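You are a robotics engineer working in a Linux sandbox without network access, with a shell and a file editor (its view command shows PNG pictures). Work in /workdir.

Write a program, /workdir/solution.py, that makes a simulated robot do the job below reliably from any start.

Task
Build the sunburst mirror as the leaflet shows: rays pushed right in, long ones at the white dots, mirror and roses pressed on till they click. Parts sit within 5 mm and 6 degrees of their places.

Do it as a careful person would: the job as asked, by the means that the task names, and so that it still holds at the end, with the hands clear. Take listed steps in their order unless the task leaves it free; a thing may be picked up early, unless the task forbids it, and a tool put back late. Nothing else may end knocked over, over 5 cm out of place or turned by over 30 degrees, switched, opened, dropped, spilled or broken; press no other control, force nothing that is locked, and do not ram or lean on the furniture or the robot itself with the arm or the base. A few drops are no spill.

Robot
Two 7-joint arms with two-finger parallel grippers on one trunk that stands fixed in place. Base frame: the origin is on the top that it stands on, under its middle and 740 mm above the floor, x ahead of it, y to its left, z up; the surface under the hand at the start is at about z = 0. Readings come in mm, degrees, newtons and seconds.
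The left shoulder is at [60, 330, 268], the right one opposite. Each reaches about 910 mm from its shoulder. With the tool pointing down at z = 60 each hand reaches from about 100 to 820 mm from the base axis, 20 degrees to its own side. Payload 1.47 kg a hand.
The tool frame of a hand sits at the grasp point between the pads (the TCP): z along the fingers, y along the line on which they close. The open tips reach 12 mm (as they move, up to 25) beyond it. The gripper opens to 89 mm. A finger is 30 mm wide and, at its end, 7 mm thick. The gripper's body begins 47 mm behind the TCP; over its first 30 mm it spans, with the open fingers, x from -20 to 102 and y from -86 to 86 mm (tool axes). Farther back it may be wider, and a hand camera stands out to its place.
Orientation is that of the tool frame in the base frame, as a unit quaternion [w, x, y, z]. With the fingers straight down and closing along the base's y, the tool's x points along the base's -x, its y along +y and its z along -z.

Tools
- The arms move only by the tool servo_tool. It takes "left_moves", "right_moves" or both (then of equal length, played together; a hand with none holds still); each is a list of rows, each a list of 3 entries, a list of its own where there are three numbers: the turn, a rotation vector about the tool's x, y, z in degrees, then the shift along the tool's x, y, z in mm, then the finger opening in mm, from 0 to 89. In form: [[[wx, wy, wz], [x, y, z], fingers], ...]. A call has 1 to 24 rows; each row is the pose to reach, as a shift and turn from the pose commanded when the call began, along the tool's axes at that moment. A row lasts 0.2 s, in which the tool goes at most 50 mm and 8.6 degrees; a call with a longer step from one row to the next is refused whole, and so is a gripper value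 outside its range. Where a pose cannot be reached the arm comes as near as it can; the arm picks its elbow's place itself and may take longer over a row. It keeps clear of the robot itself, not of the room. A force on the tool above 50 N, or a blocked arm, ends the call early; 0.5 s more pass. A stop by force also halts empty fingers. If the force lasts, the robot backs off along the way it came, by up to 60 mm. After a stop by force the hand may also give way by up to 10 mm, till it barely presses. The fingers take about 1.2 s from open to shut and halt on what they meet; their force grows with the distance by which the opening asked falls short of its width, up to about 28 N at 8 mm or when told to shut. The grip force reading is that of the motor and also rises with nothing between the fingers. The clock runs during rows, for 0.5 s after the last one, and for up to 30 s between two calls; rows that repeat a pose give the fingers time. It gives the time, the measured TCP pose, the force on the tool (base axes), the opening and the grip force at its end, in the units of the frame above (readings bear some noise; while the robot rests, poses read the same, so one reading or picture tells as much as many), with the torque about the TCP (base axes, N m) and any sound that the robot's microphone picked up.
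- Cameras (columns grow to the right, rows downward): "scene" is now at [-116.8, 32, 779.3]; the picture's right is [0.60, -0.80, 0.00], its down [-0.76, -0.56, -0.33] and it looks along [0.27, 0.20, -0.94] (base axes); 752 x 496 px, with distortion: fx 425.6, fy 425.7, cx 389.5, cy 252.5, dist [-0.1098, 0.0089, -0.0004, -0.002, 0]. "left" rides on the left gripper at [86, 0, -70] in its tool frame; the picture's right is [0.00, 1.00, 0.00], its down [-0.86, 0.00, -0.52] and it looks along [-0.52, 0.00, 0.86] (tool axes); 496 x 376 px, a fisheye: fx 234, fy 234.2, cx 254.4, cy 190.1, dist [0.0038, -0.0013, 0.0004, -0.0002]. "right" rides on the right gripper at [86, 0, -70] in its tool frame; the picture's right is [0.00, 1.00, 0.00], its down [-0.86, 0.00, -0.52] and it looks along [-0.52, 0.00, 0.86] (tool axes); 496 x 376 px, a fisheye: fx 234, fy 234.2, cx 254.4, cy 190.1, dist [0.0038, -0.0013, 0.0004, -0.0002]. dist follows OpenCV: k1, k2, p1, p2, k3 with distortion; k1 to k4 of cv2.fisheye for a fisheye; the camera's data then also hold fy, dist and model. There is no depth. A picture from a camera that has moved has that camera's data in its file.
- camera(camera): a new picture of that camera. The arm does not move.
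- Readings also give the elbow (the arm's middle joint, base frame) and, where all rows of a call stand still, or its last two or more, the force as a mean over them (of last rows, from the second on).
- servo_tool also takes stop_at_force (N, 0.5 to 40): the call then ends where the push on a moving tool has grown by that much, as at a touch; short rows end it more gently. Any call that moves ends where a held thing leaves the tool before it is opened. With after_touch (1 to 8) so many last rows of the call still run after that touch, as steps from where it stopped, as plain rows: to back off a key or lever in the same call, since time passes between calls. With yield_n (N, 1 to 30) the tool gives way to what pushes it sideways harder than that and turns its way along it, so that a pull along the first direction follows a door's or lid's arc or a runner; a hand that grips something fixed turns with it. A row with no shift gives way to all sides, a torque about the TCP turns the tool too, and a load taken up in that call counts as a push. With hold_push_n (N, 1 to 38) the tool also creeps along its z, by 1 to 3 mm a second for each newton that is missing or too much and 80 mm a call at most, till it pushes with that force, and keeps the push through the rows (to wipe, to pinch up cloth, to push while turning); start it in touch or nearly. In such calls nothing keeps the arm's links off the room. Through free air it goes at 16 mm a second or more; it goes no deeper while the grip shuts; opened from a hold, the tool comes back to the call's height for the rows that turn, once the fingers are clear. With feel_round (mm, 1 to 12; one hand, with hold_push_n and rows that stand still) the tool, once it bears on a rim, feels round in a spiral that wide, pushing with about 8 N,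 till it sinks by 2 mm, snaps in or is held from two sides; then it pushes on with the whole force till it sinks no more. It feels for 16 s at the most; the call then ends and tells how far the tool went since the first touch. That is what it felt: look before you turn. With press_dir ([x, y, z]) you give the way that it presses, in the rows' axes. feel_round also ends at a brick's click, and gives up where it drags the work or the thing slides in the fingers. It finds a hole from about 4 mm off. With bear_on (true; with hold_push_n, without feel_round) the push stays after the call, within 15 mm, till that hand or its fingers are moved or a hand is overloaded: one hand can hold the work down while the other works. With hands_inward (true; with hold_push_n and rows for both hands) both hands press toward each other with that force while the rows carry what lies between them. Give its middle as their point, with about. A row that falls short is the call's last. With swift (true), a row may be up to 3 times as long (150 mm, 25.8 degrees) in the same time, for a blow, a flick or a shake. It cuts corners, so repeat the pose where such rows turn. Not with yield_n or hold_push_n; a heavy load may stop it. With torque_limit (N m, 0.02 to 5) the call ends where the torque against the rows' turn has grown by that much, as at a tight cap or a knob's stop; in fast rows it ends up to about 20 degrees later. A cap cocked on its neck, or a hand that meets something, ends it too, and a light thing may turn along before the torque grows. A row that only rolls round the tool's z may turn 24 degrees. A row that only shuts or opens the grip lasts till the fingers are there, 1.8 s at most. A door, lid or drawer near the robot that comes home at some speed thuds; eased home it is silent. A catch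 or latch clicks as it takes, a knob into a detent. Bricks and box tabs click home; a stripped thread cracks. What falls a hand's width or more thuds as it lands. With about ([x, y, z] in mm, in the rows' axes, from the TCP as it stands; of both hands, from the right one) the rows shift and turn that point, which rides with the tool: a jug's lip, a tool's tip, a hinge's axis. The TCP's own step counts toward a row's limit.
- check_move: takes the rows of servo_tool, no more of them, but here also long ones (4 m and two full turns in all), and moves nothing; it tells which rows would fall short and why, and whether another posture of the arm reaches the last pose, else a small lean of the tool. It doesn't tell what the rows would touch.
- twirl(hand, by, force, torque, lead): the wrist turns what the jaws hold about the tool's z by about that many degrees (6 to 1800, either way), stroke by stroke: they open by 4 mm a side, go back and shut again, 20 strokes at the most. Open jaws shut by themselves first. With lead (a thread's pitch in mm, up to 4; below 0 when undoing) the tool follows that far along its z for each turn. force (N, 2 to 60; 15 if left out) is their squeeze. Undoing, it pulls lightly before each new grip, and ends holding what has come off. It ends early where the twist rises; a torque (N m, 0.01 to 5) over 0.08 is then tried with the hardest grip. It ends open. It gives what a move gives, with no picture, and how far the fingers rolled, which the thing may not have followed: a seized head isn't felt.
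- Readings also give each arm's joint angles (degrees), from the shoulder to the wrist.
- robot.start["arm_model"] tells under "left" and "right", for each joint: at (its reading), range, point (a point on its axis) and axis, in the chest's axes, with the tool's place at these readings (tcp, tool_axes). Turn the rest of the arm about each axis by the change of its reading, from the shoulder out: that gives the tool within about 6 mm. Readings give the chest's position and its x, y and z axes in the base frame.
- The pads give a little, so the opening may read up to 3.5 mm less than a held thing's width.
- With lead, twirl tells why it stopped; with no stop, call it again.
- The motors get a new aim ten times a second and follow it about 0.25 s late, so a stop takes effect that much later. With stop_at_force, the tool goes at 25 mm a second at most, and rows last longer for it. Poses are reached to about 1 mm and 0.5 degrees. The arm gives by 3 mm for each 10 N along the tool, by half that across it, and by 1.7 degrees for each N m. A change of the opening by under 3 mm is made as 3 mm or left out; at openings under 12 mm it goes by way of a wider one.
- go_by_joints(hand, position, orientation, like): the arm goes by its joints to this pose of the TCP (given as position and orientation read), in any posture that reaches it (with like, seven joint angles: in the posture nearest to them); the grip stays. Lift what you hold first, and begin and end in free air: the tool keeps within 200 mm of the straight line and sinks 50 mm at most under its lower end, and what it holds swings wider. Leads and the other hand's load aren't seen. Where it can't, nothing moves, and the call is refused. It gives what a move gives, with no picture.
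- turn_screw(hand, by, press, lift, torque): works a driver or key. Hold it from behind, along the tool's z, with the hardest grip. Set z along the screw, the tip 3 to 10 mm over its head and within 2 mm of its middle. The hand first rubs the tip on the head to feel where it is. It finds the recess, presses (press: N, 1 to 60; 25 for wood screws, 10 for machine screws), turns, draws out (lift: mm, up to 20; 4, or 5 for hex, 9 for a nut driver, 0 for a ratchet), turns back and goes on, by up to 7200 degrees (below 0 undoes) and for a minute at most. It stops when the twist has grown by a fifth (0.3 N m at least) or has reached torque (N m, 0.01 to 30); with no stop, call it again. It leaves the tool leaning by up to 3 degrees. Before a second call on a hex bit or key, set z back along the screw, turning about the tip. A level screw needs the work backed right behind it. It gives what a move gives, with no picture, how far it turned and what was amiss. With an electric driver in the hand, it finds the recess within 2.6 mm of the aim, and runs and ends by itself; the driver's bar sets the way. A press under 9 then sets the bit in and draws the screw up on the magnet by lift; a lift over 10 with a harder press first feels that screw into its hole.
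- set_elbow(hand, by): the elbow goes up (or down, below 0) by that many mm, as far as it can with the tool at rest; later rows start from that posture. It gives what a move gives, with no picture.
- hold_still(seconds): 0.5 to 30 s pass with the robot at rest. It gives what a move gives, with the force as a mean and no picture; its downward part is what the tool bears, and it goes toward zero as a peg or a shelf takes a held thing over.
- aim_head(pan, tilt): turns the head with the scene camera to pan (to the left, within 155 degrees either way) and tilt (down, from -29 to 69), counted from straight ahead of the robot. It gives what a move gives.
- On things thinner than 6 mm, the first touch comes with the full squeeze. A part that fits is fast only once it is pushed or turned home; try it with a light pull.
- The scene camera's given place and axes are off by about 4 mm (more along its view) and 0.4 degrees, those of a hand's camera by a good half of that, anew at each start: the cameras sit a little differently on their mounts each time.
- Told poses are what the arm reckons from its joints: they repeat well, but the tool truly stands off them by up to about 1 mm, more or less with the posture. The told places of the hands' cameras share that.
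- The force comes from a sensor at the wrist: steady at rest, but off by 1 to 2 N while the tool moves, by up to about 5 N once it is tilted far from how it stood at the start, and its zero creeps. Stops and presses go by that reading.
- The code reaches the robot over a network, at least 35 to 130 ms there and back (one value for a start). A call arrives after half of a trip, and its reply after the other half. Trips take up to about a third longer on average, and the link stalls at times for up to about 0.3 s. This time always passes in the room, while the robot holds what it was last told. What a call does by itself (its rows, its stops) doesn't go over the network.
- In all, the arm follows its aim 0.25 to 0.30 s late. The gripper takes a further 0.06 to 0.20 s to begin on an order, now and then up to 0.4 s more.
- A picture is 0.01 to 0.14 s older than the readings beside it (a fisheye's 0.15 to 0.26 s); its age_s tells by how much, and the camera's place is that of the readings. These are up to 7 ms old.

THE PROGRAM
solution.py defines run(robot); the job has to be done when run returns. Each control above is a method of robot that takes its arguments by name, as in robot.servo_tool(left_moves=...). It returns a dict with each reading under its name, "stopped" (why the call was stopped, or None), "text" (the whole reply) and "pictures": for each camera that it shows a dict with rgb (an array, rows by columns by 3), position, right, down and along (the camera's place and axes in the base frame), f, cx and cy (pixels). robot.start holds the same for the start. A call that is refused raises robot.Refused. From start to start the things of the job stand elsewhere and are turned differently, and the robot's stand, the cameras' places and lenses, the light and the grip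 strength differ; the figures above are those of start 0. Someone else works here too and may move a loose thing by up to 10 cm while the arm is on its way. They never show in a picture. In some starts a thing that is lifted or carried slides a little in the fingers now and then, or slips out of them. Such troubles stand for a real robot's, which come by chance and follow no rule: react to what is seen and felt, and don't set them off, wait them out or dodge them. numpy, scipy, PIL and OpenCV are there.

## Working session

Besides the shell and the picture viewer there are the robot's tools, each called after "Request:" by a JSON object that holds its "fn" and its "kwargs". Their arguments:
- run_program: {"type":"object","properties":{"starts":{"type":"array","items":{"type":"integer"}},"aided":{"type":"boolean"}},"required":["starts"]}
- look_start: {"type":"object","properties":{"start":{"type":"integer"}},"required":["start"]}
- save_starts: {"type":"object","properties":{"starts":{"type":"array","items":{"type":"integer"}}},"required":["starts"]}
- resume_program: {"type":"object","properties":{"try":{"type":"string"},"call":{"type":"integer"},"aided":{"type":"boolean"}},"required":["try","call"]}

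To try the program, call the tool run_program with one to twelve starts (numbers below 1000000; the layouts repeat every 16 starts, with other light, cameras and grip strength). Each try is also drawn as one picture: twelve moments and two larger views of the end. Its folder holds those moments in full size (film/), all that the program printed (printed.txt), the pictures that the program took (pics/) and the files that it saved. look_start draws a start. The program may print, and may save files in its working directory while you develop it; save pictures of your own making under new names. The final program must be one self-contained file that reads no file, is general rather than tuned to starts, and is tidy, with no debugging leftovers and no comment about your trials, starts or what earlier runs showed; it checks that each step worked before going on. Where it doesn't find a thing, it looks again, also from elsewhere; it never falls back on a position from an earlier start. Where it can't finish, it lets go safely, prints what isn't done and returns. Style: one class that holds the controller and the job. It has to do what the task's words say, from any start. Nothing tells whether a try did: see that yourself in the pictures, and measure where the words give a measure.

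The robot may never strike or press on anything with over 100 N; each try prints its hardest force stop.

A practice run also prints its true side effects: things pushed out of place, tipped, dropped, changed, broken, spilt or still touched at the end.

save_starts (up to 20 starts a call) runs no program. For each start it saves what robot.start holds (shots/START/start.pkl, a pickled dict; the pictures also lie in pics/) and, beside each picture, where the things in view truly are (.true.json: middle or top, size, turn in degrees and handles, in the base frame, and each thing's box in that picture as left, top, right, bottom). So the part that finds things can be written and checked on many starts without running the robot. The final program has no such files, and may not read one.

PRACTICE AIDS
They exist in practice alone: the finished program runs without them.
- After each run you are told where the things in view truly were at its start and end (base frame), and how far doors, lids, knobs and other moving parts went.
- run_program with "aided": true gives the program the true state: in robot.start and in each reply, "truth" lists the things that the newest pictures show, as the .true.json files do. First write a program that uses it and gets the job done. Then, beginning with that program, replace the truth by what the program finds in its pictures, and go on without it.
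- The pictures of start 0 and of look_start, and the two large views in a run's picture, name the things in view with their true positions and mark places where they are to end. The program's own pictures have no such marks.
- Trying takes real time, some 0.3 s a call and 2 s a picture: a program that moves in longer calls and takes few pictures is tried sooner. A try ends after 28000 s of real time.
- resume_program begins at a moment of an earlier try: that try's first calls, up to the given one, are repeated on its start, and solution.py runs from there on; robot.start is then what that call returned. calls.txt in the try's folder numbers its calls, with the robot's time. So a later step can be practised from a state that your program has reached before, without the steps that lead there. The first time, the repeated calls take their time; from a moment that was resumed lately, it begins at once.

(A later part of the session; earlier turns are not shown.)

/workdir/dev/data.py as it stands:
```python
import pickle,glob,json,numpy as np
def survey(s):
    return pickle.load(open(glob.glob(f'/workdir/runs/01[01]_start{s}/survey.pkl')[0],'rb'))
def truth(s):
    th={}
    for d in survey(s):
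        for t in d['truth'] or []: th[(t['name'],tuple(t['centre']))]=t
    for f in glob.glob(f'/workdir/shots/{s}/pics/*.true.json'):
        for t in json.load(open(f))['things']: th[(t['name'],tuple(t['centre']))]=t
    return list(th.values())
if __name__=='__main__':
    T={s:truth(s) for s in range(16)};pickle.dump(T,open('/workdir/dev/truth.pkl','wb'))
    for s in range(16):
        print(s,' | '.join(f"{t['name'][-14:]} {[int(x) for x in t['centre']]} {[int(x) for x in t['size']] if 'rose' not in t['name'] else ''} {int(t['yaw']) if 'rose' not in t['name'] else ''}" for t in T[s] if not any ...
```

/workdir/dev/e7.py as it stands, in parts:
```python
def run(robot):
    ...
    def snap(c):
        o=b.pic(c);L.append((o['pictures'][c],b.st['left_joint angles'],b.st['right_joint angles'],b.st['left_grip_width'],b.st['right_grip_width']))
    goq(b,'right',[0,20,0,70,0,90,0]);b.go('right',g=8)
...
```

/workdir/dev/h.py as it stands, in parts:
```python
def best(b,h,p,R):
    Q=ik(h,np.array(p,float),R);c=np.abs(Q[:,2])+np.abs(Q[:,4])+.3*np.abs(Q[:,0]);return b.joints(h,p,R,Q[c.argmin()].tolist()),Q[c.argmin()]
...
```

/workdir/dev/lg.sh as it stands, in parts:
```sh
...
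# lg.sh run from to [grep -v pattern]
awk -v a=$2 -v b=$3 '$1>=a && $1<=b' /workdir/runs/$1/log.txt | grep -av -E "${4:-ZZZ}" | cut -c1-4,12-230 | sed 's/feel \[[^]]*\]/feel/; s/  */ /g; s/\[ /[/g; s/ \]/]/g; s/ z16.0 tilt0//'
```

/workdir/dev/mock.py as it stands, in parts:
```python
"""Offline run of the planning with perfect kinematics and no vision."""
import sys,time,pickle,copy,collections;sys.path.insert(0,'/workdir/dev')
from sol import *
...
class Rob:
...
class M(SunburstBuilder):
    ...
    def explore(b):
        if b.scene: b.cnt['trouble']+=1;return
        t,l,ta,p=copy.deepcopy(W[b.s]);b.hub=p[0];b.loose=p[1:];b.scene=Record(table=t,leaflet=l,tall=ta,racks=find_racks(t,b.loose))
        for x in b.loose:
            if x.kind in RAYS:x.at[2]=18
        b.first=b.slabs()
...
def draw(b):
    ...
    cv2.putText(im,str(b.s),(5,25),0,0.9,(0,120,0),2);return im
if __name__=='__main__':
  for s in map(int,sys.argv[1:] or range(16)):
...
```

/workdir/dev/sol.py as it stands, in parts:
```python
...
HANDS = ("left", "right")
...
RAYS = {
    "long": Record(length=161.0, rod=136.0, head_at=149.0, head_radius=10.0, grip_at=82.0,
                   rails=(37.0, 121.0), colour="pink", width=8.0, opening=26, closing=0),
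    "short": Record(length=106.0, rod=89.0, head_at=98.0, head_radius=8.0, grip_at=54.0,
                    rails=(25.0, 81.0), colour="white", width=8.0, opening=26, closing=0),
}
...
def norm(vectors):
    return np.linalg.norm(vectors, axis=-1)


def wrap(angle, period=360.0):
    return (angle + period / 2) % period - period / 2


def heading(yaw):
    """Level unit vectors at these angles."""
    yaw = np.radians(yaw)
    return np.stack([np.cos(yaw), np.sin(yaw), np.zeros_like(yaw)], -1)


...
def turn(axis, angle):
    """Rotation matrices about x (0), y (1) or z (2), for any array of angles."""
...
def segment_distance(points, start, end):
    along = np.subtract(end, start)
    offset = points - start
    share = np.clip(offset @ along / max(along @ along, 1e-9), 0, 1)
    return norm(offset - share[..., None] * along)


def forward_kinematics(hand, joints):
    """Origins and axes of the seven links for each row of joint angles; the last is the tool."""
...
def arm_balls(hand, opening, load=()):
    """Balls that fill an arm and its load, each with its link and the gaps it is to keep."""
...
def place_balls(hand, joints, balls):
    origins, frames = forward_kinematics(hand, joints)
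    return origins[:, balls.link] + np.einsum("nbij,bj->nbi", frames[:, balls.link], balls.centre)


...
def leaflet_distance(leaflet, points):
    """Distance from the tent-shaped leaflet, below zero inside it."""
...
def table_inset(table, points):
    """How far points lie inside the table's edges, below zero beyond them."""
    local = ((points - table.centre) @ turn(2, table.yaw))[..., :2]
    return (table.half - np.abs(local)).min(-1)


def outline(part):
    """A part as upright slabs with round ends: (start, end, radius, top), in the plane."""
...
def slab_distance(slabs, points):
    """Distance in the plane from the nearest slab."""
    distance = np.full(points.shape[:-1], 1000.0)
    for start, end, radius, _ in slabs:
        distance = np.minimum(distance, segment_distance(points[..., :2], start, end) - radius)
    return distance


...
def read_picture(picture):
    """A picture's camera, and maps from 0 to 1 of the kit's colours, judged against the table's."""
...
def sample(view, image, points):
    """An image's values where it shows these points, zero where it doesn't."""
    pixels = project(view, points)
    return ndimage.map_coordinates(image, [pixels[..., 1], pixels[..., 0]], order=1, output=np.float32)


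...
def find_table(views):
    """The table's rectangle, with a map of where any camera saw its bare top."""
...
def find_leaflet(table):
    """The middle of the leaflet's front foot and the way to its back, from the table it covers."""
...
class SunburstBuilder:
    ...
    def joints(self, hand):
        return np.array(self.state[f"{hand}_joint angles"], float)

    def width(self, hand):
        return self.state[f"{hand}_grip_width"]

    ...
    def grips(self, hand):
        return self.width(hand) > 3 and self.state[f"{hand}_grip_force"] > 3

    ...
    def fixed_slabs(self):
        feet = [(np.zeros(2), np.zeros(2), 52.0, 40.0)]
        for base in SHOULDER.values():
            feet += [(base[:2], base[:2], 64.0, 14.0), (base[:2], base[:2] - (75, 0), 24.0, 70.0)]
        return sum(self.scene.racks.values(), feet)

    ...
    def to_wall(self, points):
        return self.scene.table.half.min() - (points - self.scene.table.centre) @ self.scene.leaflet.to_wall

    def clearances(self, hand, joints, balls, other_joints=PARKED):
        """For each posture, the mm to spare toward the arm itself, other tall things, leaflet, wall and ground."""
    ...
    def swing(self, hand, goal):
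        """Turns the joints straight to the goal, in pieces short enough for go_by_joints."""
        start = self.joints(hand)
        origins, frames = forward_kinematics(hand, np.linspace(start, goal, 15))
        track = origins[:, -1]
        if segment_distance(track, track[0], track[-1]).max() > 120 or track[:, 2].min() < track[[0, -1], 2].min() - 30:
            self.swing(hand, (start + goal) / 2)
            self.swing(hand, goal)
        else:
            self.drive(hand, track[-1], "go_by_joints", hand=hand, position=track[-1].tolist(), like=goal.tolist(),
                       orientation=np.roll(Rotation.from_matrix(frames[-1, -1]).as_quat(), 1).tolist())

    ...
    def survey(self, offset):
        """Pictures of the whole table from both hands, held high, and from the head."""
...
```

```bash
cd /workdir && cat > dev/t_ref.py <<'E'
import sys,re,glob,pickle;sys.path.insert(0,'/workdir/dev')
from sol import *
np.set_printoptions(precision=0,suppress=True,linewidth=200)
rows=[]
for f in sys.argv[1:]:
    R=pickle.load(open(f+'/replies.pkl','rb'));R=[r for r in R if 'left_joint angles' in r[2]]
    for (n0,_,a),(n,name,b) in zip(R,R[1:]):
        if name=='go_by_joints':
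            h=max(HANDS,key=lambda h:norm(np.subtract(a[h+'_joint angles'],b[h+'_joint angles'])))
            rows.append((f[5:],n,h,np.array(a[h+'_joint angles']),np.array(b[h+'_joint angles']),a[h+'_grip_force']>3 and a[h+'_grip_width']>3,False))
    for l in open(f+'/log.txt',errors='ignore'):
        if 'REFUSED go' in l:
            a,b=re.findall(r'\[([^\]]*)\]',l);g=np.array([float(x) for x in a.split(',')]);s=np.array([float(x) for x in b.split()]);n=int(l[:4])
            a=[r for r in R if r[0]<n][-1][2];h=min(HANDS,key=lambda h:norm(a[h+'_joint angles']-s))
            rows.append((f[5:],n,h,s,g,a[h+'_grip_force']>3,True))
def feats(r):
    f,n,h,s,g,load,ref=r;q=np.linspace(s,g,30);o,fr=forward_kinematics(h,q);t=o[:,-1];tilt=np.degrees(np.arccos(-fr[:,-1,2,2]))
    b=arm_balls(h,10);c=place_balls(h,q,b);low=(c[...,2]-b.radius)
    return np.array([tilt[0],tilt[-1],tilt.max(),segment_distance(t,t[0],t[-1]).max(),t[[0,-1],2].min()-t[:,2].min(),low[:,b.link==4].min(),low[:,b.link==5].min(),low[:,b.link==6].min(),o[:,5,2].min(),o[[0,-1],5,2].min()-o[:,5,2].min(),np.abs(g-s).max()])
if __name__=='__main__':
  print('tilt0 tilt1 tiltmax off sink l4 l5 l6 wristz wristsink dq')
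  for r in sorted(rows,key=lambda r:(r[6],r[0],r[1])):
    x=feats(r)
    if r[6] or (r[5] and x[2]>25): print('R' if r[6] else 'ok',r[1],int(r[5]),x,r[3][4:],r[4][4:])
E
python3 dev/t_ref.py runs/016_start0 runs/016_start11 | sed 's/  */ /g; s/\. / /g; s/\.\]/]/g; s/\[ /[/g' | awk '$1=="ok" || NR%2' | cut -c1-300
```

```text
tilt0 tilt1 tiltmax off sink l4 l5 l6 wristz wristsink dq
ok 94 1 [0 27 27 24 2 277 240 82 336 0 37] [148 -48 7] [111 -43 41]
ok 99 1 [27 49 49 67 1 250 230 102 328 0 56] [111 -43 41] [55 -2 49]
ok 100 1 [49 49 53 61 0 226 213 109 305 0 56] [55 -2 49] [-1 41 56]
ok 101 1 [49 0 49 23 4 226 213 88 305 0 54] [-1 41 56] [-54 65 53]
ok 146 1 [32 28 32 17 0 257 205 74 321 0 26] [-43 89 -128] [-36 79 -115]
ok 228 1 [0 41 41 10 0 234 236 85 299 0 52] [153 -47 -124] [102 -34 -72]
ok 233 1 [41 42 42 1 0 234 236 121 299 0 6] [102 -34 -72] [96 -31 -70]
ok 238 1 [42 38 42 3 0 232 226 105 295 0 10] [100 -33 -74] [100 -30 -84]
ok 241 1 [38 37 38 2 0 232 226 105 295 0 22] [100 -30 -84] [78 -12 -87]
ok 347 1 [0 41 41 12 0 244 243 84 292 0 32] [147 -50 -144] [142 -62 -115]
ok 352 1 [41 36 41 50 2 249 234 106 301 0 62] [143 -64 -116] [82 -19 -127]
ok 354 1 [36 44 44 31 4 250 224 104 317 0 38] [82 -19 -127] [56 19 -117]
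ok 355 1 [44 2 44 31 0 259 224 78 333 0 101] [56 19 -117] [-46 58 -138]
ok 448 1 [0 36 36 44 1 289 242 83 356 0 86] [151 -48 -135] [108 -19 -49]
ok 453 1 [36 33 36 4 0 267 238 107 333 0 19] [113 -23 -55] [112 -22 -59]
ok 455 1 [33 34 34 3 0 265 233 104 333 0 9] [112 -22 -59] [107 -13 -55]
ok 57 1 [0 37 37 41 2 281 252 95 350 0 55] [151 -50 -98] [98 -29 -99]
ok 59 1 [37 37 37 1 0 274 255 132 344 0 5] [98 -29 -99] [95 -25 -94]
ok 67 1 [37 42 43 21 0 238 242 129 294 0 50] [100 -27 -101] [50 -20 -67]
ok 627 1 [0 30 30 110 0 322 238 84 356 0 106] [-56 75 -156] [-42 73 -77]
ok 628 1 [30 0 30 85 0 330 238 92 364 0 119] [-42 73 -77] [3 47 42]
R 95 1 [27 44 45 80 0 274 243 103 336 0 63] [111 -43 41] [48 -2 51]
R 97 1 [27 31 43 83 0 259 242 103 327 0 104] [111 -43 41] [7 19 46]
R 229 1 [41 34 41 46 0 234 236 121 299 0 51] [102 -34 -72] [51 5 -29]
R 231 1 [41 34 41 46 0 234 236 121 299 0 51] [102 -34 -72] [51 5 -31]
R 234 1 [42 34 42 45 0 245 247 132 310 0 48] [96 -31 -70] [48 6 -28]
R 237 1 [42 3 42 103 0 256 223 63 323 0 95] [100 -33 -74] [5 36 -77]
R 240 1 [38 6 38 97 0 232 226 97 295 0 92] [100 -30 -84] [8 39 -83]
R 345 1 [0 39 40 63 1 274 242 83 346 0 130] [147 -50 -144] [83 8 -15]
R 348 1 [41 40 41 90 11 244 239 116 292 0 97] [142 -62 -115] [70 -9 -19]
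R 350 1 [41 40 41 87 12 244 239 115 292 0 89] [142 -62 -115] [71 -8 -27]
R 444 1 [0 34 35 80 0 241 219 84 307 0 143] [151 -48 -135] [91 -9 8]
R 446 1 [0 36 36 37 2 280 238 82 349 0 73] [151 -48 -135] [102 -15 -62]
R 449 1 [36 34 40 44 0 267 240 111 334 0 85] [108 -19 -49] [66 10 36]
R 452 1 [36 32 38 21 0 250 214 82 316 0 28] [113 -23 -55] [85 2 -34]
R 456 1 [34 2 37 100 0 265 233 78 333 0 103] [107 -13 -55] [4 39 -43]
R 58 1 [37 39 43 37 0 260 259 136 321 0 53] [98 -29 -99] [45 -9 -100]
R 61 1 [37 36 42 47 0 274 255 132 344 0 50] [95 -25 -94] [51 10 -105]
R 63 1 [37 35 39 36 0 272 241 115 340 0 56] [95 -25 -94] [67 16 -108]
R 66 1 [37 35 42 28 0 261 250 124 322 0 51] [100 -27 -101] [49 -3 -104]
R 69 1 [42 2 42 51 0 238 242 99 294 0 65] [50 -20 -67] [5 45 -73]
```

```bash
cd /workdir && cat > /tmp/a.py <<'E'
import sys;sys.argv=['']+['/workdir/runs/016_start%d'%i for i in(0,11,13,3)];sys.path.insert(0,'/workdir/dev')
from t_ref import *
out=[]
for r in rows:
    f,n,h,s,g,load,ref=r
    q=np.linspace(s,g,30);o,fr=forward_kinematics(h,q);up=fr[:,-1,2]
    ang=lambda a,b:np.degrees(np.arccos(np.clip(a@b,-1,1)))
    spin=np.stack([fr[:,j,:,1 if j%2 else 2] for j in range(7)],1);J=np.concatenate([np.cross(spin,o[:,-1:]-o),200*spin],2);sv=np.linalg.svd(J,compute_uv=False)[:,-1]
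    out.append((ref,load,ang(up[0],up[-1]),ang(up,up[0]).max(),np.minimum(ang(up,up[0]),ang(up,up[-1])).max(),sv[0],sv[-1],sv.min(),q[:,3].max(),np.abs(q[:,5]).min()))
out=np.array(out)
for name,m in(('refused',out[:,0]==1),('ok load',(out[:,0]==0)&(out[:,1]==1)),('ok free',(out[:,0]==0)&(out[:,1]==0))):
    print(name,m.sum(),out[m,1].sum());print(np.percentile(out[m,2:],[0,5,50,95,100],axis=0))
m=(out[:,1]==0)&(out[:,-1]<3);print('free crossing q6',m.sum())
m=(out[:,1]==1)&(out[:,3]>15);x=out[m];print([(int(a[0]),int(a[2]),int(a[3])) for a in x[np.argsort(x[:,3])]])
E
python3 /tmp/a.py
```

```text
refused 46 46.0
[[  1.   2.   2.   3.   2.   1. 126.   0.]
 [  2.   5.   4.   6.   2.   1. 142.   0.]
 [ 33.  34.  17.  32.  27.   3. 156.   1.]
 [ 69.  69.  37.  68.  90.  26. 161.  48.]
 [ 74.  74.  40.  94.  95.  54. 162.  77.]]
ok load 94 94.0
[[  0.   0.   0.   8.   3.   2. 110.   0.]
 [  0.   1.   1.  25.  16.  12. 114.   8.]
 [  8.   8.   5.  87.  85.  76. 151.  48.]
 [ 36.  36.  21. 108. 108.  96. 163.  73.]
 [ 49.  49.  26. 126. 126. 106. 168.  94.]]
ok free 712 0.0
[[  0.   0.   0.   8.   8.   1.  78.   0.]
 [  0.   0.   0.  66.  68.  47.  95.  41.]
 [  0.   1.   1.  90.  90.  85. 115.  78.]
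 [ 21.  22.  14. 105. 105. 105. 158.  90.]
 [ 83.  83.  55. 117. 117. 111. 173. 102.]]
free crossing q6 11
[(0, 15, 15), (1, 15, 15), (0, 16, 16), (0, 15, 17), (1, 4, 17), (0, 17, 17), (1, 14, 17), (0, 18, 19), (1, 17, 19), (0, 19, 19), (0, 7, 19), (0, 19, 19), (0, 19, 19), (0, 20, 20), (1, 21, 21), (1, 21, 21), (0, 19, 22), (1, 1, 22), (0, 22, 22), (0, 22, 22), (0, 22, 22), (0, 23, 23), (0, 26, 26), (1, 26, 26), (0, 26, 26), (0, 27, 27), (0, 27, 27), (1, 28, 28), (1, 29, 29), (1, 29, 29), (0, 30, 30), (0, 30, 30), (1, 30, 30), (0, 26, 31), (1, 31, 31), (0, 31, 31), (1, 31, 31), (0, 31, 31), (0, 11, 32), (1, 32, 32), (1, 34, 34), (0, 30, 34), (1, 34, 35), (1, 35, 35), (0, 35, 35), (1, 35, 35), (1, 35, 35), (1, 36, 36), (0, 36, 36), (0, 36, 36), (1, 37, 37), (1, 38, 38), (1, 38, 38), (1, 35, 38), (1, 38, 38), (1, 39, 39), (1, 39, 39), (1, 38, 40), (0, 40, 40), (0, 41, 41), (0, 41, 41), (1, 41, 41), (1, 41, 41), (1, 41, 41), (0, 48, 48), (1, 51, 51), (1, 53, 53), (1, 63, 63), (1, 70, 70), (1, 71, 71), (1, 73, 73)]
```

```bash
cd /workdir && cat dev/t_survey.py | head -30; cat > /tmp/b.py <<'E'
import sys;sys.path.insert(0,'/workdir/dev')
from mock import *
ims=[]
for s in range(16):
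    r=Rob();b=M(r);r.b=b;b.s=s;b.explore();t=b.scene.table
    slabs=b.fixed_slabs()+[x for p in b.loose if p.kind in RAYS for x in outline(p)]
    grid=t.grid;tall=[(a[:2],a[:2],r+10,0) for a,r in b.scene.tall]
    R=np.min([slab_distance(slabs+tall,grid),leaflet_distance(b.scene.leaflet,grid),b.to_wall(grid)],0)
    room=lambda p:ndimage.map_coordinates(R,np.moveaxis((p-grid[0,0])[...,:2]/4,-1,0),order=1)
    c=grid.reshape(-1,3);c=c[(room(c)>75)&(table_inset(t,c)>165)];best=np.full(len(c),-99.);by=np.zeros(len(c))
    for yaw in range(0,60,3):
        sp=room(c)-66
        for k in range(12):
            w=heading(yaw+30*k);ray=RAYS['short' if k%2 else 'long']
            for d in np.arange(70,44+ray.length+30,12): sp=np.minimum(sp,room(c+d*w)-12)
            sp=np.minimum(sp,room(c+(44+ray.length+27)*w)-15)
            sp=np.where(table_inset(t,c+(44+ray.head_at)*w)>22,sp,-99)
        by[sp>best]=yaw;best=np.maximum(best,sp)
    i=best.argmax();b.first=b.slabs();b.hub=Record(kind='hub',at=c[i],yaw=by[i]);b.loose=[]
    for p in b.places[:12]:p.filled=True
    im=draw(b);P=lambda p:(int((750-(p[1]-t.centre[1]))*.42),int((400-(p[0]-t.centre[0]))*.42))
    for p,v in zip(c,best):
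        if v>-8: cv2.circle(im,P(p),1,(0,200,0) if v>4 else (0,200,255),-1)
    cv2.putText(im,'%.0f'%best[i],(60,25),0,0.9,(200,0,0),2);ims.append(cv2.resize(im,None,fx=.62,fy=.62,interpolation=cv2.INTER_AREA));print(s,t.centre[:2],t.half,round(t.yaw,1),c[i][:2],by[i],round(best[i]))
cv2.imwrite('/tmp/all.png',np.vstack([np.hstack(ims[i:i+4]) for i in range(0,16,4)]))
E
python3 /tmp/b.py
```

```text
import sys,time;sys.path.insert(0,'/workdir/dev')
from data import *
from sol import *
COUNTS = {"hub": 1, "long": 6, "short": 6, "mirror": 1, "rose": 3}
np.set_printoptions(precision=0,suppress=True,linewidth=200)
T=pickle.load(open('/workdir/dev/truth.pkl','rb'));KN={'hub':'hub','long':'long rosebud','short':'short pearl','mirror':'mirror','rose':'paper rose'};W={}
for s in map(int,sys.argv[1:] or range(16)):
    t0=time.time();V=[read_picture(d) for d in survey(s)];t=find_table(V);l=find_leaflet(t);sc=Record(table=t,leaflet=l);o='';parts=[]
    for k in COUNTS:
        P=merge_sightings([x for v in V for x in spot(v,sc,k)]);tr=np.array([x['centre'] for x in T[s] if KN[k] in x['name']]);n=COUNTS[k];parts+=P[:n]
        e=[norm((tr-middle_of(p))[:,:2]).min() for p in P[:n]]
        o+=f" | {k} {len(P)} e{max([x for x in e if x<50 or k!='rose'],default=-1):.0f} s{min([p.score for p in P[:n]],default=0):.1f}"+''.join(f' X{p.score:.1f}{middle_of(p)[:2]}' for p in P[n:])
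    ta=find_tall_things(V,t,l,[x for p in parts for x in outline(p)]+[(b[:2],b[:2],63,0) for b in(np.zeros(3),*SHOULDER.values())])
    print(s,t.centre[:2],t.half,round(t.yaw,1),'leaf',l.foot[:2],round(l.yaw),round(l.score,2),*[f'{c[:2]}{round(r)}' for c,r in ta],o,round(time.time()-t0))
    W[s]=(t,l,ta,parts)
if len(W)==16: pickle.dump(W,open('/workdir/dev/worlds.pkl','wb'))
0 [268. 200.] [364. 708.] 0.0 [356. 696.] 18.0 40
1 [  30. -300.] [362. 708.] 0.0 [ -76. -796.] 18.0 20
2 [ 218. -148.] [362. 708.] 0.0 [352. 344.] 27.0 -2
3 [ 270. -194.] [362. 702.] 0.0 [372. 308.] 6.0 14
4 [ 26. 306.] [362. 714.] 0.0 [-24. 708.] 33.0 -13
5 [ 270. -206.] [362. 714.] 0.0 [ 212. -704.] 24.0 31
6 [ 32. 314.] [360. 718.] 0.0 [-104.  664.] 36.0 -12
7 [  80. -242.] [360. 698.] 0.0 [ -28. -728.] 15.0 12
8 [ 82. 262.] [358. 718.] 0.0 [  8. 632.] 24.0 -15
9 [ 267. -203.] [362. 706.] -0.3 [384. 284.] 42.0 12
10 [ 268. -204.] [364. 708.] 0.0 [ 272. -424.] 18.0 -10
11 [  32. -296.] [360. 704.] 0.0 [ -64. -804.] 3.0 17
12 [ 268. -202.] [361. 709.] 0.3 [396. 284.] 21.0 -14
13 [ 77. 265.] [358. 718.] 0.4 [220. 168.] 57.0 -12
14 [ 80. 248.] [368. 712.] 0.0 [120. 744.] 24.0 7
15 [ 268. -294.] [364. 708.] -0.4 [420. 164.] 24.0 -14
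```

View /tmp/all.png

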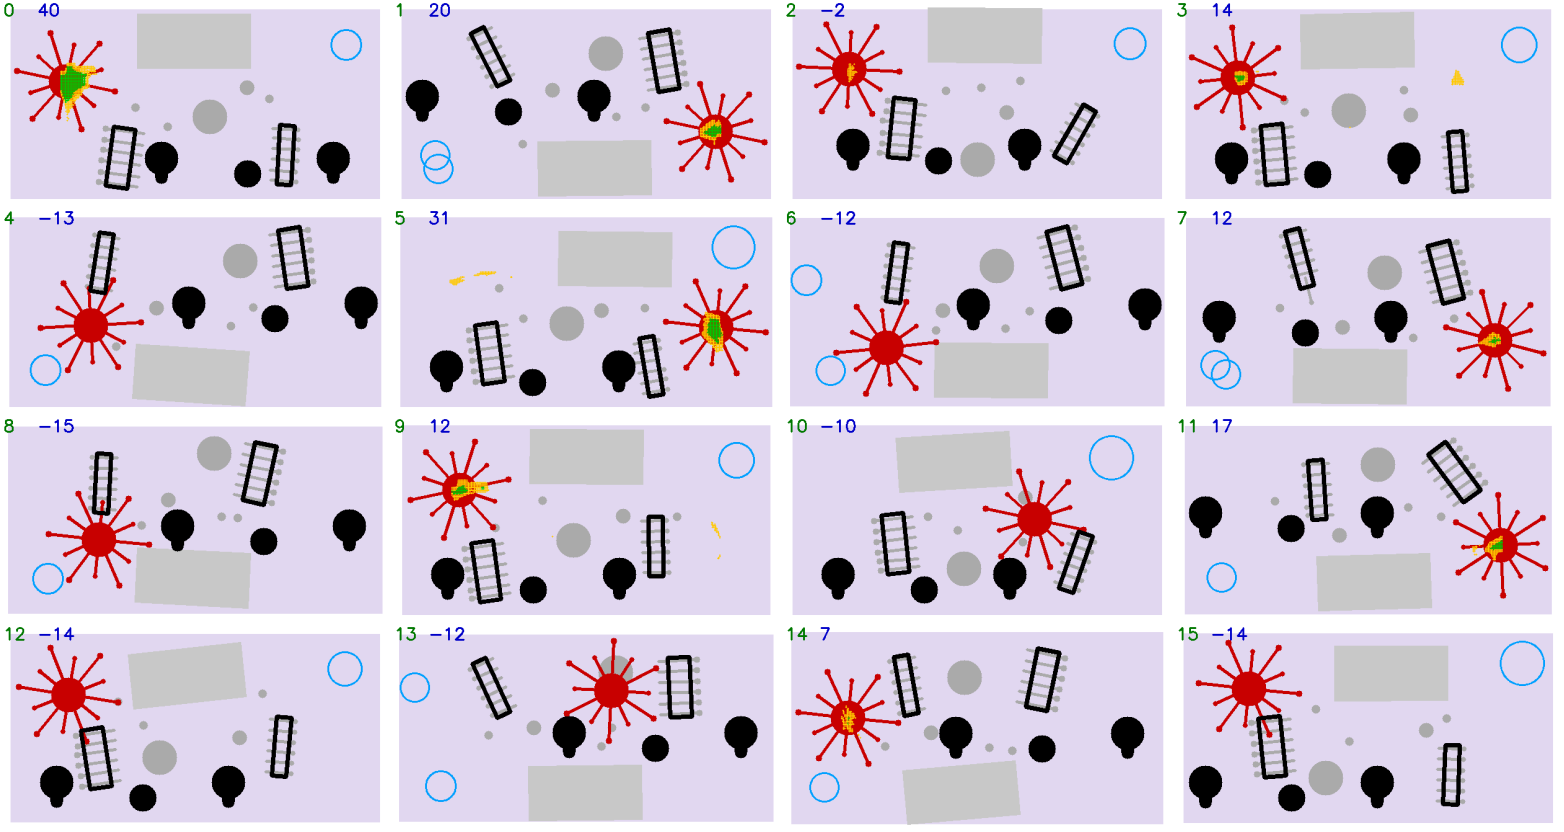

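```bash
cd /workdir && cat > dev/jumps.py <<'E'
import sys,pickle,numpy as np
for f in sys.argv[1:]:
    R=pickle.load(open(f'runs/{f}/replies.pkl','rb'));seen=[];print(f)
    for n,name,o in R:
        hands=[np.array(o[h+'_position']) for h in('left','right') if h+'_position' in o] or hands
        T=o.get('truth') or [];hub=[t for t in T if 'hub' in t['name']] or hub
        for t in T:
            c=np.array(t['centre'])
            if any(k==t['name'] and np.linalg.norm(c-p)<6 for k,p in seen): continue
            d=min(np.linalg.norm(c-h) for h in hands);cnt=sum(k==t['name'] for k,p in seen);seen.append((t['name'],c))
            if d>70 and cnt>={'l':6,'s':6,'p':3}.get(t['name'][0],1)-5*('hub' in t['name']) and (np.linalg.norm(c-hub[0]['centre'])>150 or 'hub' in t['name']): print('  ',n,o.get('t'),name,t['name'],c,t['yaw'],t['tilt'],'hand',round(d))
E
python3 dev/jumps.py 016_start0 016_start3 016_start11 016_start13 2>&1 | cut -c1-120 | head -50; python3 -c "
import pickle;R=pickle.load(open('/workdir/runs/016_start0/replies.pkl','rb'));print({t['name']:t for n,_,o in R for t in o.get('truth',[])})" | cut -c1-1200
```

```text
016_start0
016_start3
   141 233.4 servo_tool sunburst hub [ 179. -748.   16.] 25.0 0 hand 129
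   168 281.0 servo_tool sunburst hub [ 179. -741.   16.] 24.0 0 hand 129
   202 335.4 servo_tool sunburst hub [ 180. -735.   16.] 24.0 0 hand 128
   228 381.1 servo_tool sunburst hub [ 180. -729.   16.] 24.0 0 hand 128
   271 453.9 servo_tool sunburst hub [ 181. -721.   16.] 24.0 0 hand 128
   452 None camera short pearl ray [   5. -554.   24.] -136.0 42 hand 285
   747 1245.8 servo_tool sunburst hub [ 177. -716.   16.] 22.0 0 hand 125
016_start11
   72 110.1 servo_tool sunburst hub [ 253. -782.   16.] -96.0 0 hand 72
   360 585.9 servo_tool sunburst hub [ -64. -823.   16.] -120.0 0 hand 116
   363 590.8 servo_tool sunburst hub [ -72. -828.   16.] -119.0 0 hand 113
   461 764.3 servo_tool sunburst hub [ -80. -830.   16.] -119.0 0 hand 123
   468 773.9 servo_tool sunburst hub [ -89. -835.   16.] -119.0 0 hand 119
   529 884.5 servo_tool sunburst hub [ -99. -841.   16.] -119.0 0 hand 125
   644 1058.4 servo_tool sunburst hub [-106. -846.   16.] -119.0 0 hand 114
016_start13
   159 274.4 servo_tool sunburst hub [302. 171.  16.] 51.0 0 hand 144
   161 277.7 servo_tool sunburst hub [306. 163.  16.] 51.0 0 hand 144
   582 964.3 servo_tool sunburst hub [312. 163.  16.] 52.0 0 hand 115
   654 1082.1 servo_tool sunburst hub [318. 166.  16.] 52.0 0 hand 128
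{'sunburst hub': {'name': 'sunburst hub', 'centre': [348.0, 708.0, 16.0], 'size': [132.0, 132.0, 33.0], 'yaw': -115.0, 'tilt': 0, 'foot_top_z': [0.0, 33.0]}, 'long rosebud ray': {'name': 'long rosebud ray', 'centre': [420.0, 606.0, 11.0], 'size': [161.0, 20.0, 20.0], 'yaw': -54.0, 'tilt': 1, 'foot_top_z': [0.0, 23.0]}, 'short pearl ray': {'name': 'short pearl ray', 'centre': [173.0, -148.0, 18.0], 'size': [106.0, 16.0, 16.0], 'yaw': -94.0, 'tilt': 0, 'foot_top_z': [10.0, 26.0]}, 'round gilt mirror': {'name': 'round gilt mirror', 'centre': [326.0, 4.0, 6.0], 'size': [58.0, 58.0, 11.0], 'yaw': -79.0, 'tilt': 0, 'foot_top_z': [0.0, 11.0]}, 'pink paper rose': {'name': 'pink paper rose', 'centre': [252.0, 427.0, 15.0], 'size': [33.0, 33.0, 29.0], 'yaw': -115.0, 'tilt': 0, 'foot_top_z': [0.0, 29.0]}, 'leaflet': {'name': 'leaflet', 'centre': [494.0, 205.0, 133.0], 'size': [420.0, 193.0, 265.0], 'yaw': -91.0, 'tilt': 0, 'foot_top_z': [0.0, 265.0]}, 'short ray rack': {'name': 'short ray rack', 'centre': [74.0, -141.0, 9.0], 'size': [68.0, 240.0, 18.0], 'yaw': -94.0, 'tilt': 0, 'foot_top_z': [0.0, 19.0]}, 'long ray rack': {'name': 'long ray rack', 'centre': [67.0, 484.0, 9.0], 'size': [96.0,
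```

```bash
cd /workdir && cat dev/data.py | head -20; cat > /tmp/c.py <<'E'
import sys;sys.path.insert(0,'/workdir/dev')
from data import *
from sol import *
np.set_printoptions(precision=0,suppress=True,linewidth=200)
T=pickle.load(open('/workdir/dev/truth.pkl','rb'))
print({t['name'] for s in range(16) for t in T[s]})
for s in range(16):
    V=[read_picture(d) for d in survey(s)];t=find_table(V);grid=t.grid
    w=np.array([sample(v,v.lit,grid)*norm(grid-v.eye)**-4.0 for v in V]);tb=np.array([sample(v,v.table,grid) for v in V])
    top=((w*tb).sum(0)>0.45*w.sum(0))&(table_inset(t,grid)>-30)
    top=ndimage.binary_opening(top,iterations=3)
    yaw=wrap(cv2.minAreaRect(grid[top][:,:2].astype(np.float32))[2],90)
    P=grid[top]@turn(2,yaw);lo,hi=np.percentile(P,[0.15,99.85],axis=0)
    l=find_leaflet(t);L=[x for x in T[s] if x['name']=='leaflet'];
    print(s,(lo+hi)[:2]/2,(hi-lo)[:2]/2,round(yaw,1),L and ((np.array(L[0]['centre'])-l.foot)@turn(2,l.yaw))[:2],L and wrap(L[0]['yaw']+90-l.yaw,180),[(x['centre'],x['size']) for x in T[s] if 'vase' in x['name']][:1])
E
python3 /tmp/c.py
```

```text
import pickle,glob,json,numpy as np
def survey(s):
    return pickle.load(open(glob.glob(f'/workdir/runs/01[01]_start{s}/survey.pkl')[0],'rb'))
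def truth(s):
    th={}
    for d in survey(s):
        for t in d['truth'] or []: th[(t['name'],tuple(t['centre']))]=t
    for f in glob.glob(f'/workdir/shots/{s}/pics/*.true.json'):
        for t in json.load(open(f))['things']: th[(t['name'],tuple(t['centre']))]=t
    return list(th.values())
if __name__=='__main__':
    T={s:truth(s) for s in range(16)};pickle.dump(T,open('/workdir/dev/truth.pkl','wb'))
    for s in range(16):
        print(s,' | '.join(f"{t['name'][-14:]} {[int(x) for x in t['centre']]} {[int(x) for x in t['size']] if 'rose' not in t['name'] else ''} {int(t['yaw']) if 'rose' not in t['name'] else ''}" for t in T[s] if not any(k in t['name'] for k in('ray','hub','mirror')) or 'rack' in t['name']))
{'long rosebud ray', 'short lattice stick', 'bundle of envelopes', 'round gilt mirror', 'short ray rack', 'pink paper rose', 'long ray rack', 'sunburst hub', 'short pearl ray'}
0 [272. 198.] [360. 702.] 0.0 [] [] []
1 [  28. -298.] [360. 702.] 0.0 [] [] []
2 [ 220. -148.] [360. 704.] 0.0 [] [] []
3 [ 270. -193.] [357. 699.] -0.3 [] [] []
4 [ 33. 295.] [359. 701.] 0.4 [] [] []
5 [ 274. -194.] [362. 698.] 0.0 [] [] []
6 [ 33. 293.] [359. 700.] 0.4 [] [] []
7 [  78. -246.] [358. 698.] 0.0 [] [] []
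8 [ 80. 246.] [356. 698.] 0.0 [] [] []
9 [ 270. -198.] [358. 698.] 0.0 [] [] []
10 [ 270. -198.] [354. 698.] 0.0 [] [] []
11 [  32. -297.] [360. 704.] -0.2 [] [] []
12 [ 270. -194.] [358. 698.] 0.0 [] [] []
13 [ 78. 246.] [358. 698.] 0.0 [] [] []
14 [ 80. 245.] [362. 704.] 0.4 [] [] []
15 [ 274. -298.] [362. 706.] 0.0 [] [] []
```

```bash
cd /workdir && cat > /tmp/d.py <<'E'
import sys;sys.path.insert(0,'/workdir/dev')
from mock import *
R=pickle.load(open('runs/016_start13/replies.pkl','rb'))
r=Rob();b=M(r);r.b=b;b.s=13;b.explore()
w=pickle.load(open('runs/016_start13/world35.pkl','rb'));b.scene.table,b.scene.leaflet,b.scene.tall=w[:3]
print({t['name']:(t['centre'],t['yaw'],t['size']) for n,_,o in R for t in o.get('truth',[]) if 'ray' not in t['name'] and 'rose' not in t['name']})
for n,name,o in R:
    if (930<n<936 or 1001<n<1007) and name!='camera':
        q=np.array(o['left_joint angles']);print(n,name,np.array(o['left_position']),q,b.clearances('left',q[None],arm_balls('left',89),np.array(o['right_joint angles']))[0],np.array(o['right_position']),bool(o['stopped']))
E
python3 /tmp/d.py; grep -a -E '^ *(93[0-9]|100[3-6]) ' runs/016_start13/log.txt | cut -c1-200; grep -a scene runs/016_start0/log.txt | cut -c1-150
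```

```text
{'sunburst hub': ([319.0, 165.0, 16.0], 53.0, [132.0, 132.0, 33.0]), 'round gilt mirror': ([79.0, 470.0, 6.0], -155.0, [58.0, 58.0, 11.0]), 'bud vase': ([-140.0, 830.0, 75.0], 90.0, [69.0, 69.0, 150.0]), 'short lattice stick': ([262.0, -814.0, 17.0], -180.0, [226.0, 7.0, 7.0]), 'fern sprig': ([75.0, -904.0, 5.0], 90.0, [109.0, 40.0, 9.0]), 'leaflet': ([-155.0, 275.0, 133.0], 92.0, [420.0, 193.0, 265.0])}
932 go_by_joints [ 60. 775. 395.] [-86.  -5.  -4.  95.  -0.  90.   0.] [176. 184. 226. 209. 543. 155.] [ 538. -463.  314.] False
933 go_by_joints [ 60. 774. 395.] [-86.  -5.  -4.  95.  -0.  90.   0.] [176. 184. 226. 209. 543. 155.] [  61. -775.  395.] False
934 go_by_joints [-220.  512.  418.] [-144.  -32.    0.  117.   -5.   87.   -0.] [151. 175. 131. -31. 543.  46.] [  62. -775.  395.] True
935 go_by_joints [-141.  598.  418.] [-122.  -30.   -3.  115.   -2.   89.    2.] [154. 150. 150.  58. 543.  89.] [  61. -775.  395.] False
1003 aim_head [ 60. 774. 395.] [-88.  -5.  -2.  95.  -0.  90.  -0.] [176. 184. 227. 210. 543. 156.] [  61. -775.  395.] False
1005 go_by_joints [-222.  503.  418.] [-145.  -33.    0.  118.   -5.   86.   -2.] [149. 174. 131. -31. 543.  44.] [  61. -775.  395.] True
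1006 go_by_joints [-166.  576.  417.] [-134.  -30.    1.  115.    1.   89.   -1.] [153. 171. 139.  26. 543.  65.] [  61. -775.  395.] False
 931 1530.3   hub [318.1 164.3] 52.57 moved 0.2 n6 sc1.001 mf0.46 err [-0.9 -0.7] -0.4 z16.0 tilt0
 931 1530.3   inspect l0:-0.0(-0.1,11) l60:2.0(1.8,11) l120:-0.3(0.5,11) l180:1.1(0.8,11) l240:0.0(0.9,11) l300:EMPTY(-0.0,4) s30:0.0(0.6,10) s90:0.8(1.6,11) s150:EMPTY(23.7,6) s210:EMPTY s270:EMPTY s
 934 1537.6 !! go_by_joints stopped (left hand): the force on the tool passed its limit at 53 N (the readings are from after the stop); th []
 934 1539.7 explore
1005 1636.7 !! go_by_joints stopped (left hand): the force on the tool passed its limit at 51 N (the readings are from after the stop); th []
1005 1647.3 explore
  39   46.1 scene [270. 196.   0.] [362. 704.] [407. 204.   0.] 0 [(array([ 493.4, -379.2,    0. ]), np.float64(56.367063566611286))] ['long', 'short'
 282  447.1 scene [268. 196.   0.] [360. 704.] [407. 216.   0.] 0 [(array([ 491.2, -377.4,    0. ]), np.float64(55.0))] ['long', 'short'] lllssssssmrr
 397  629.7 scene [268. 194.   0.] [360. 702.] [405. 200.   0.] 0 [(array([ 489. , -376.7,    0. ]), np.float64(55.0))] ['long', 'short'] llssssssmrrr
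 498  781.4 scene [268. 196.   0.] [360. 704.] [407. 216.   0.] 0 [(array([ 490.4, -376.4,    0. ]), np.float64(55.0))] ['long', 'short'] lssssssmrrr
```

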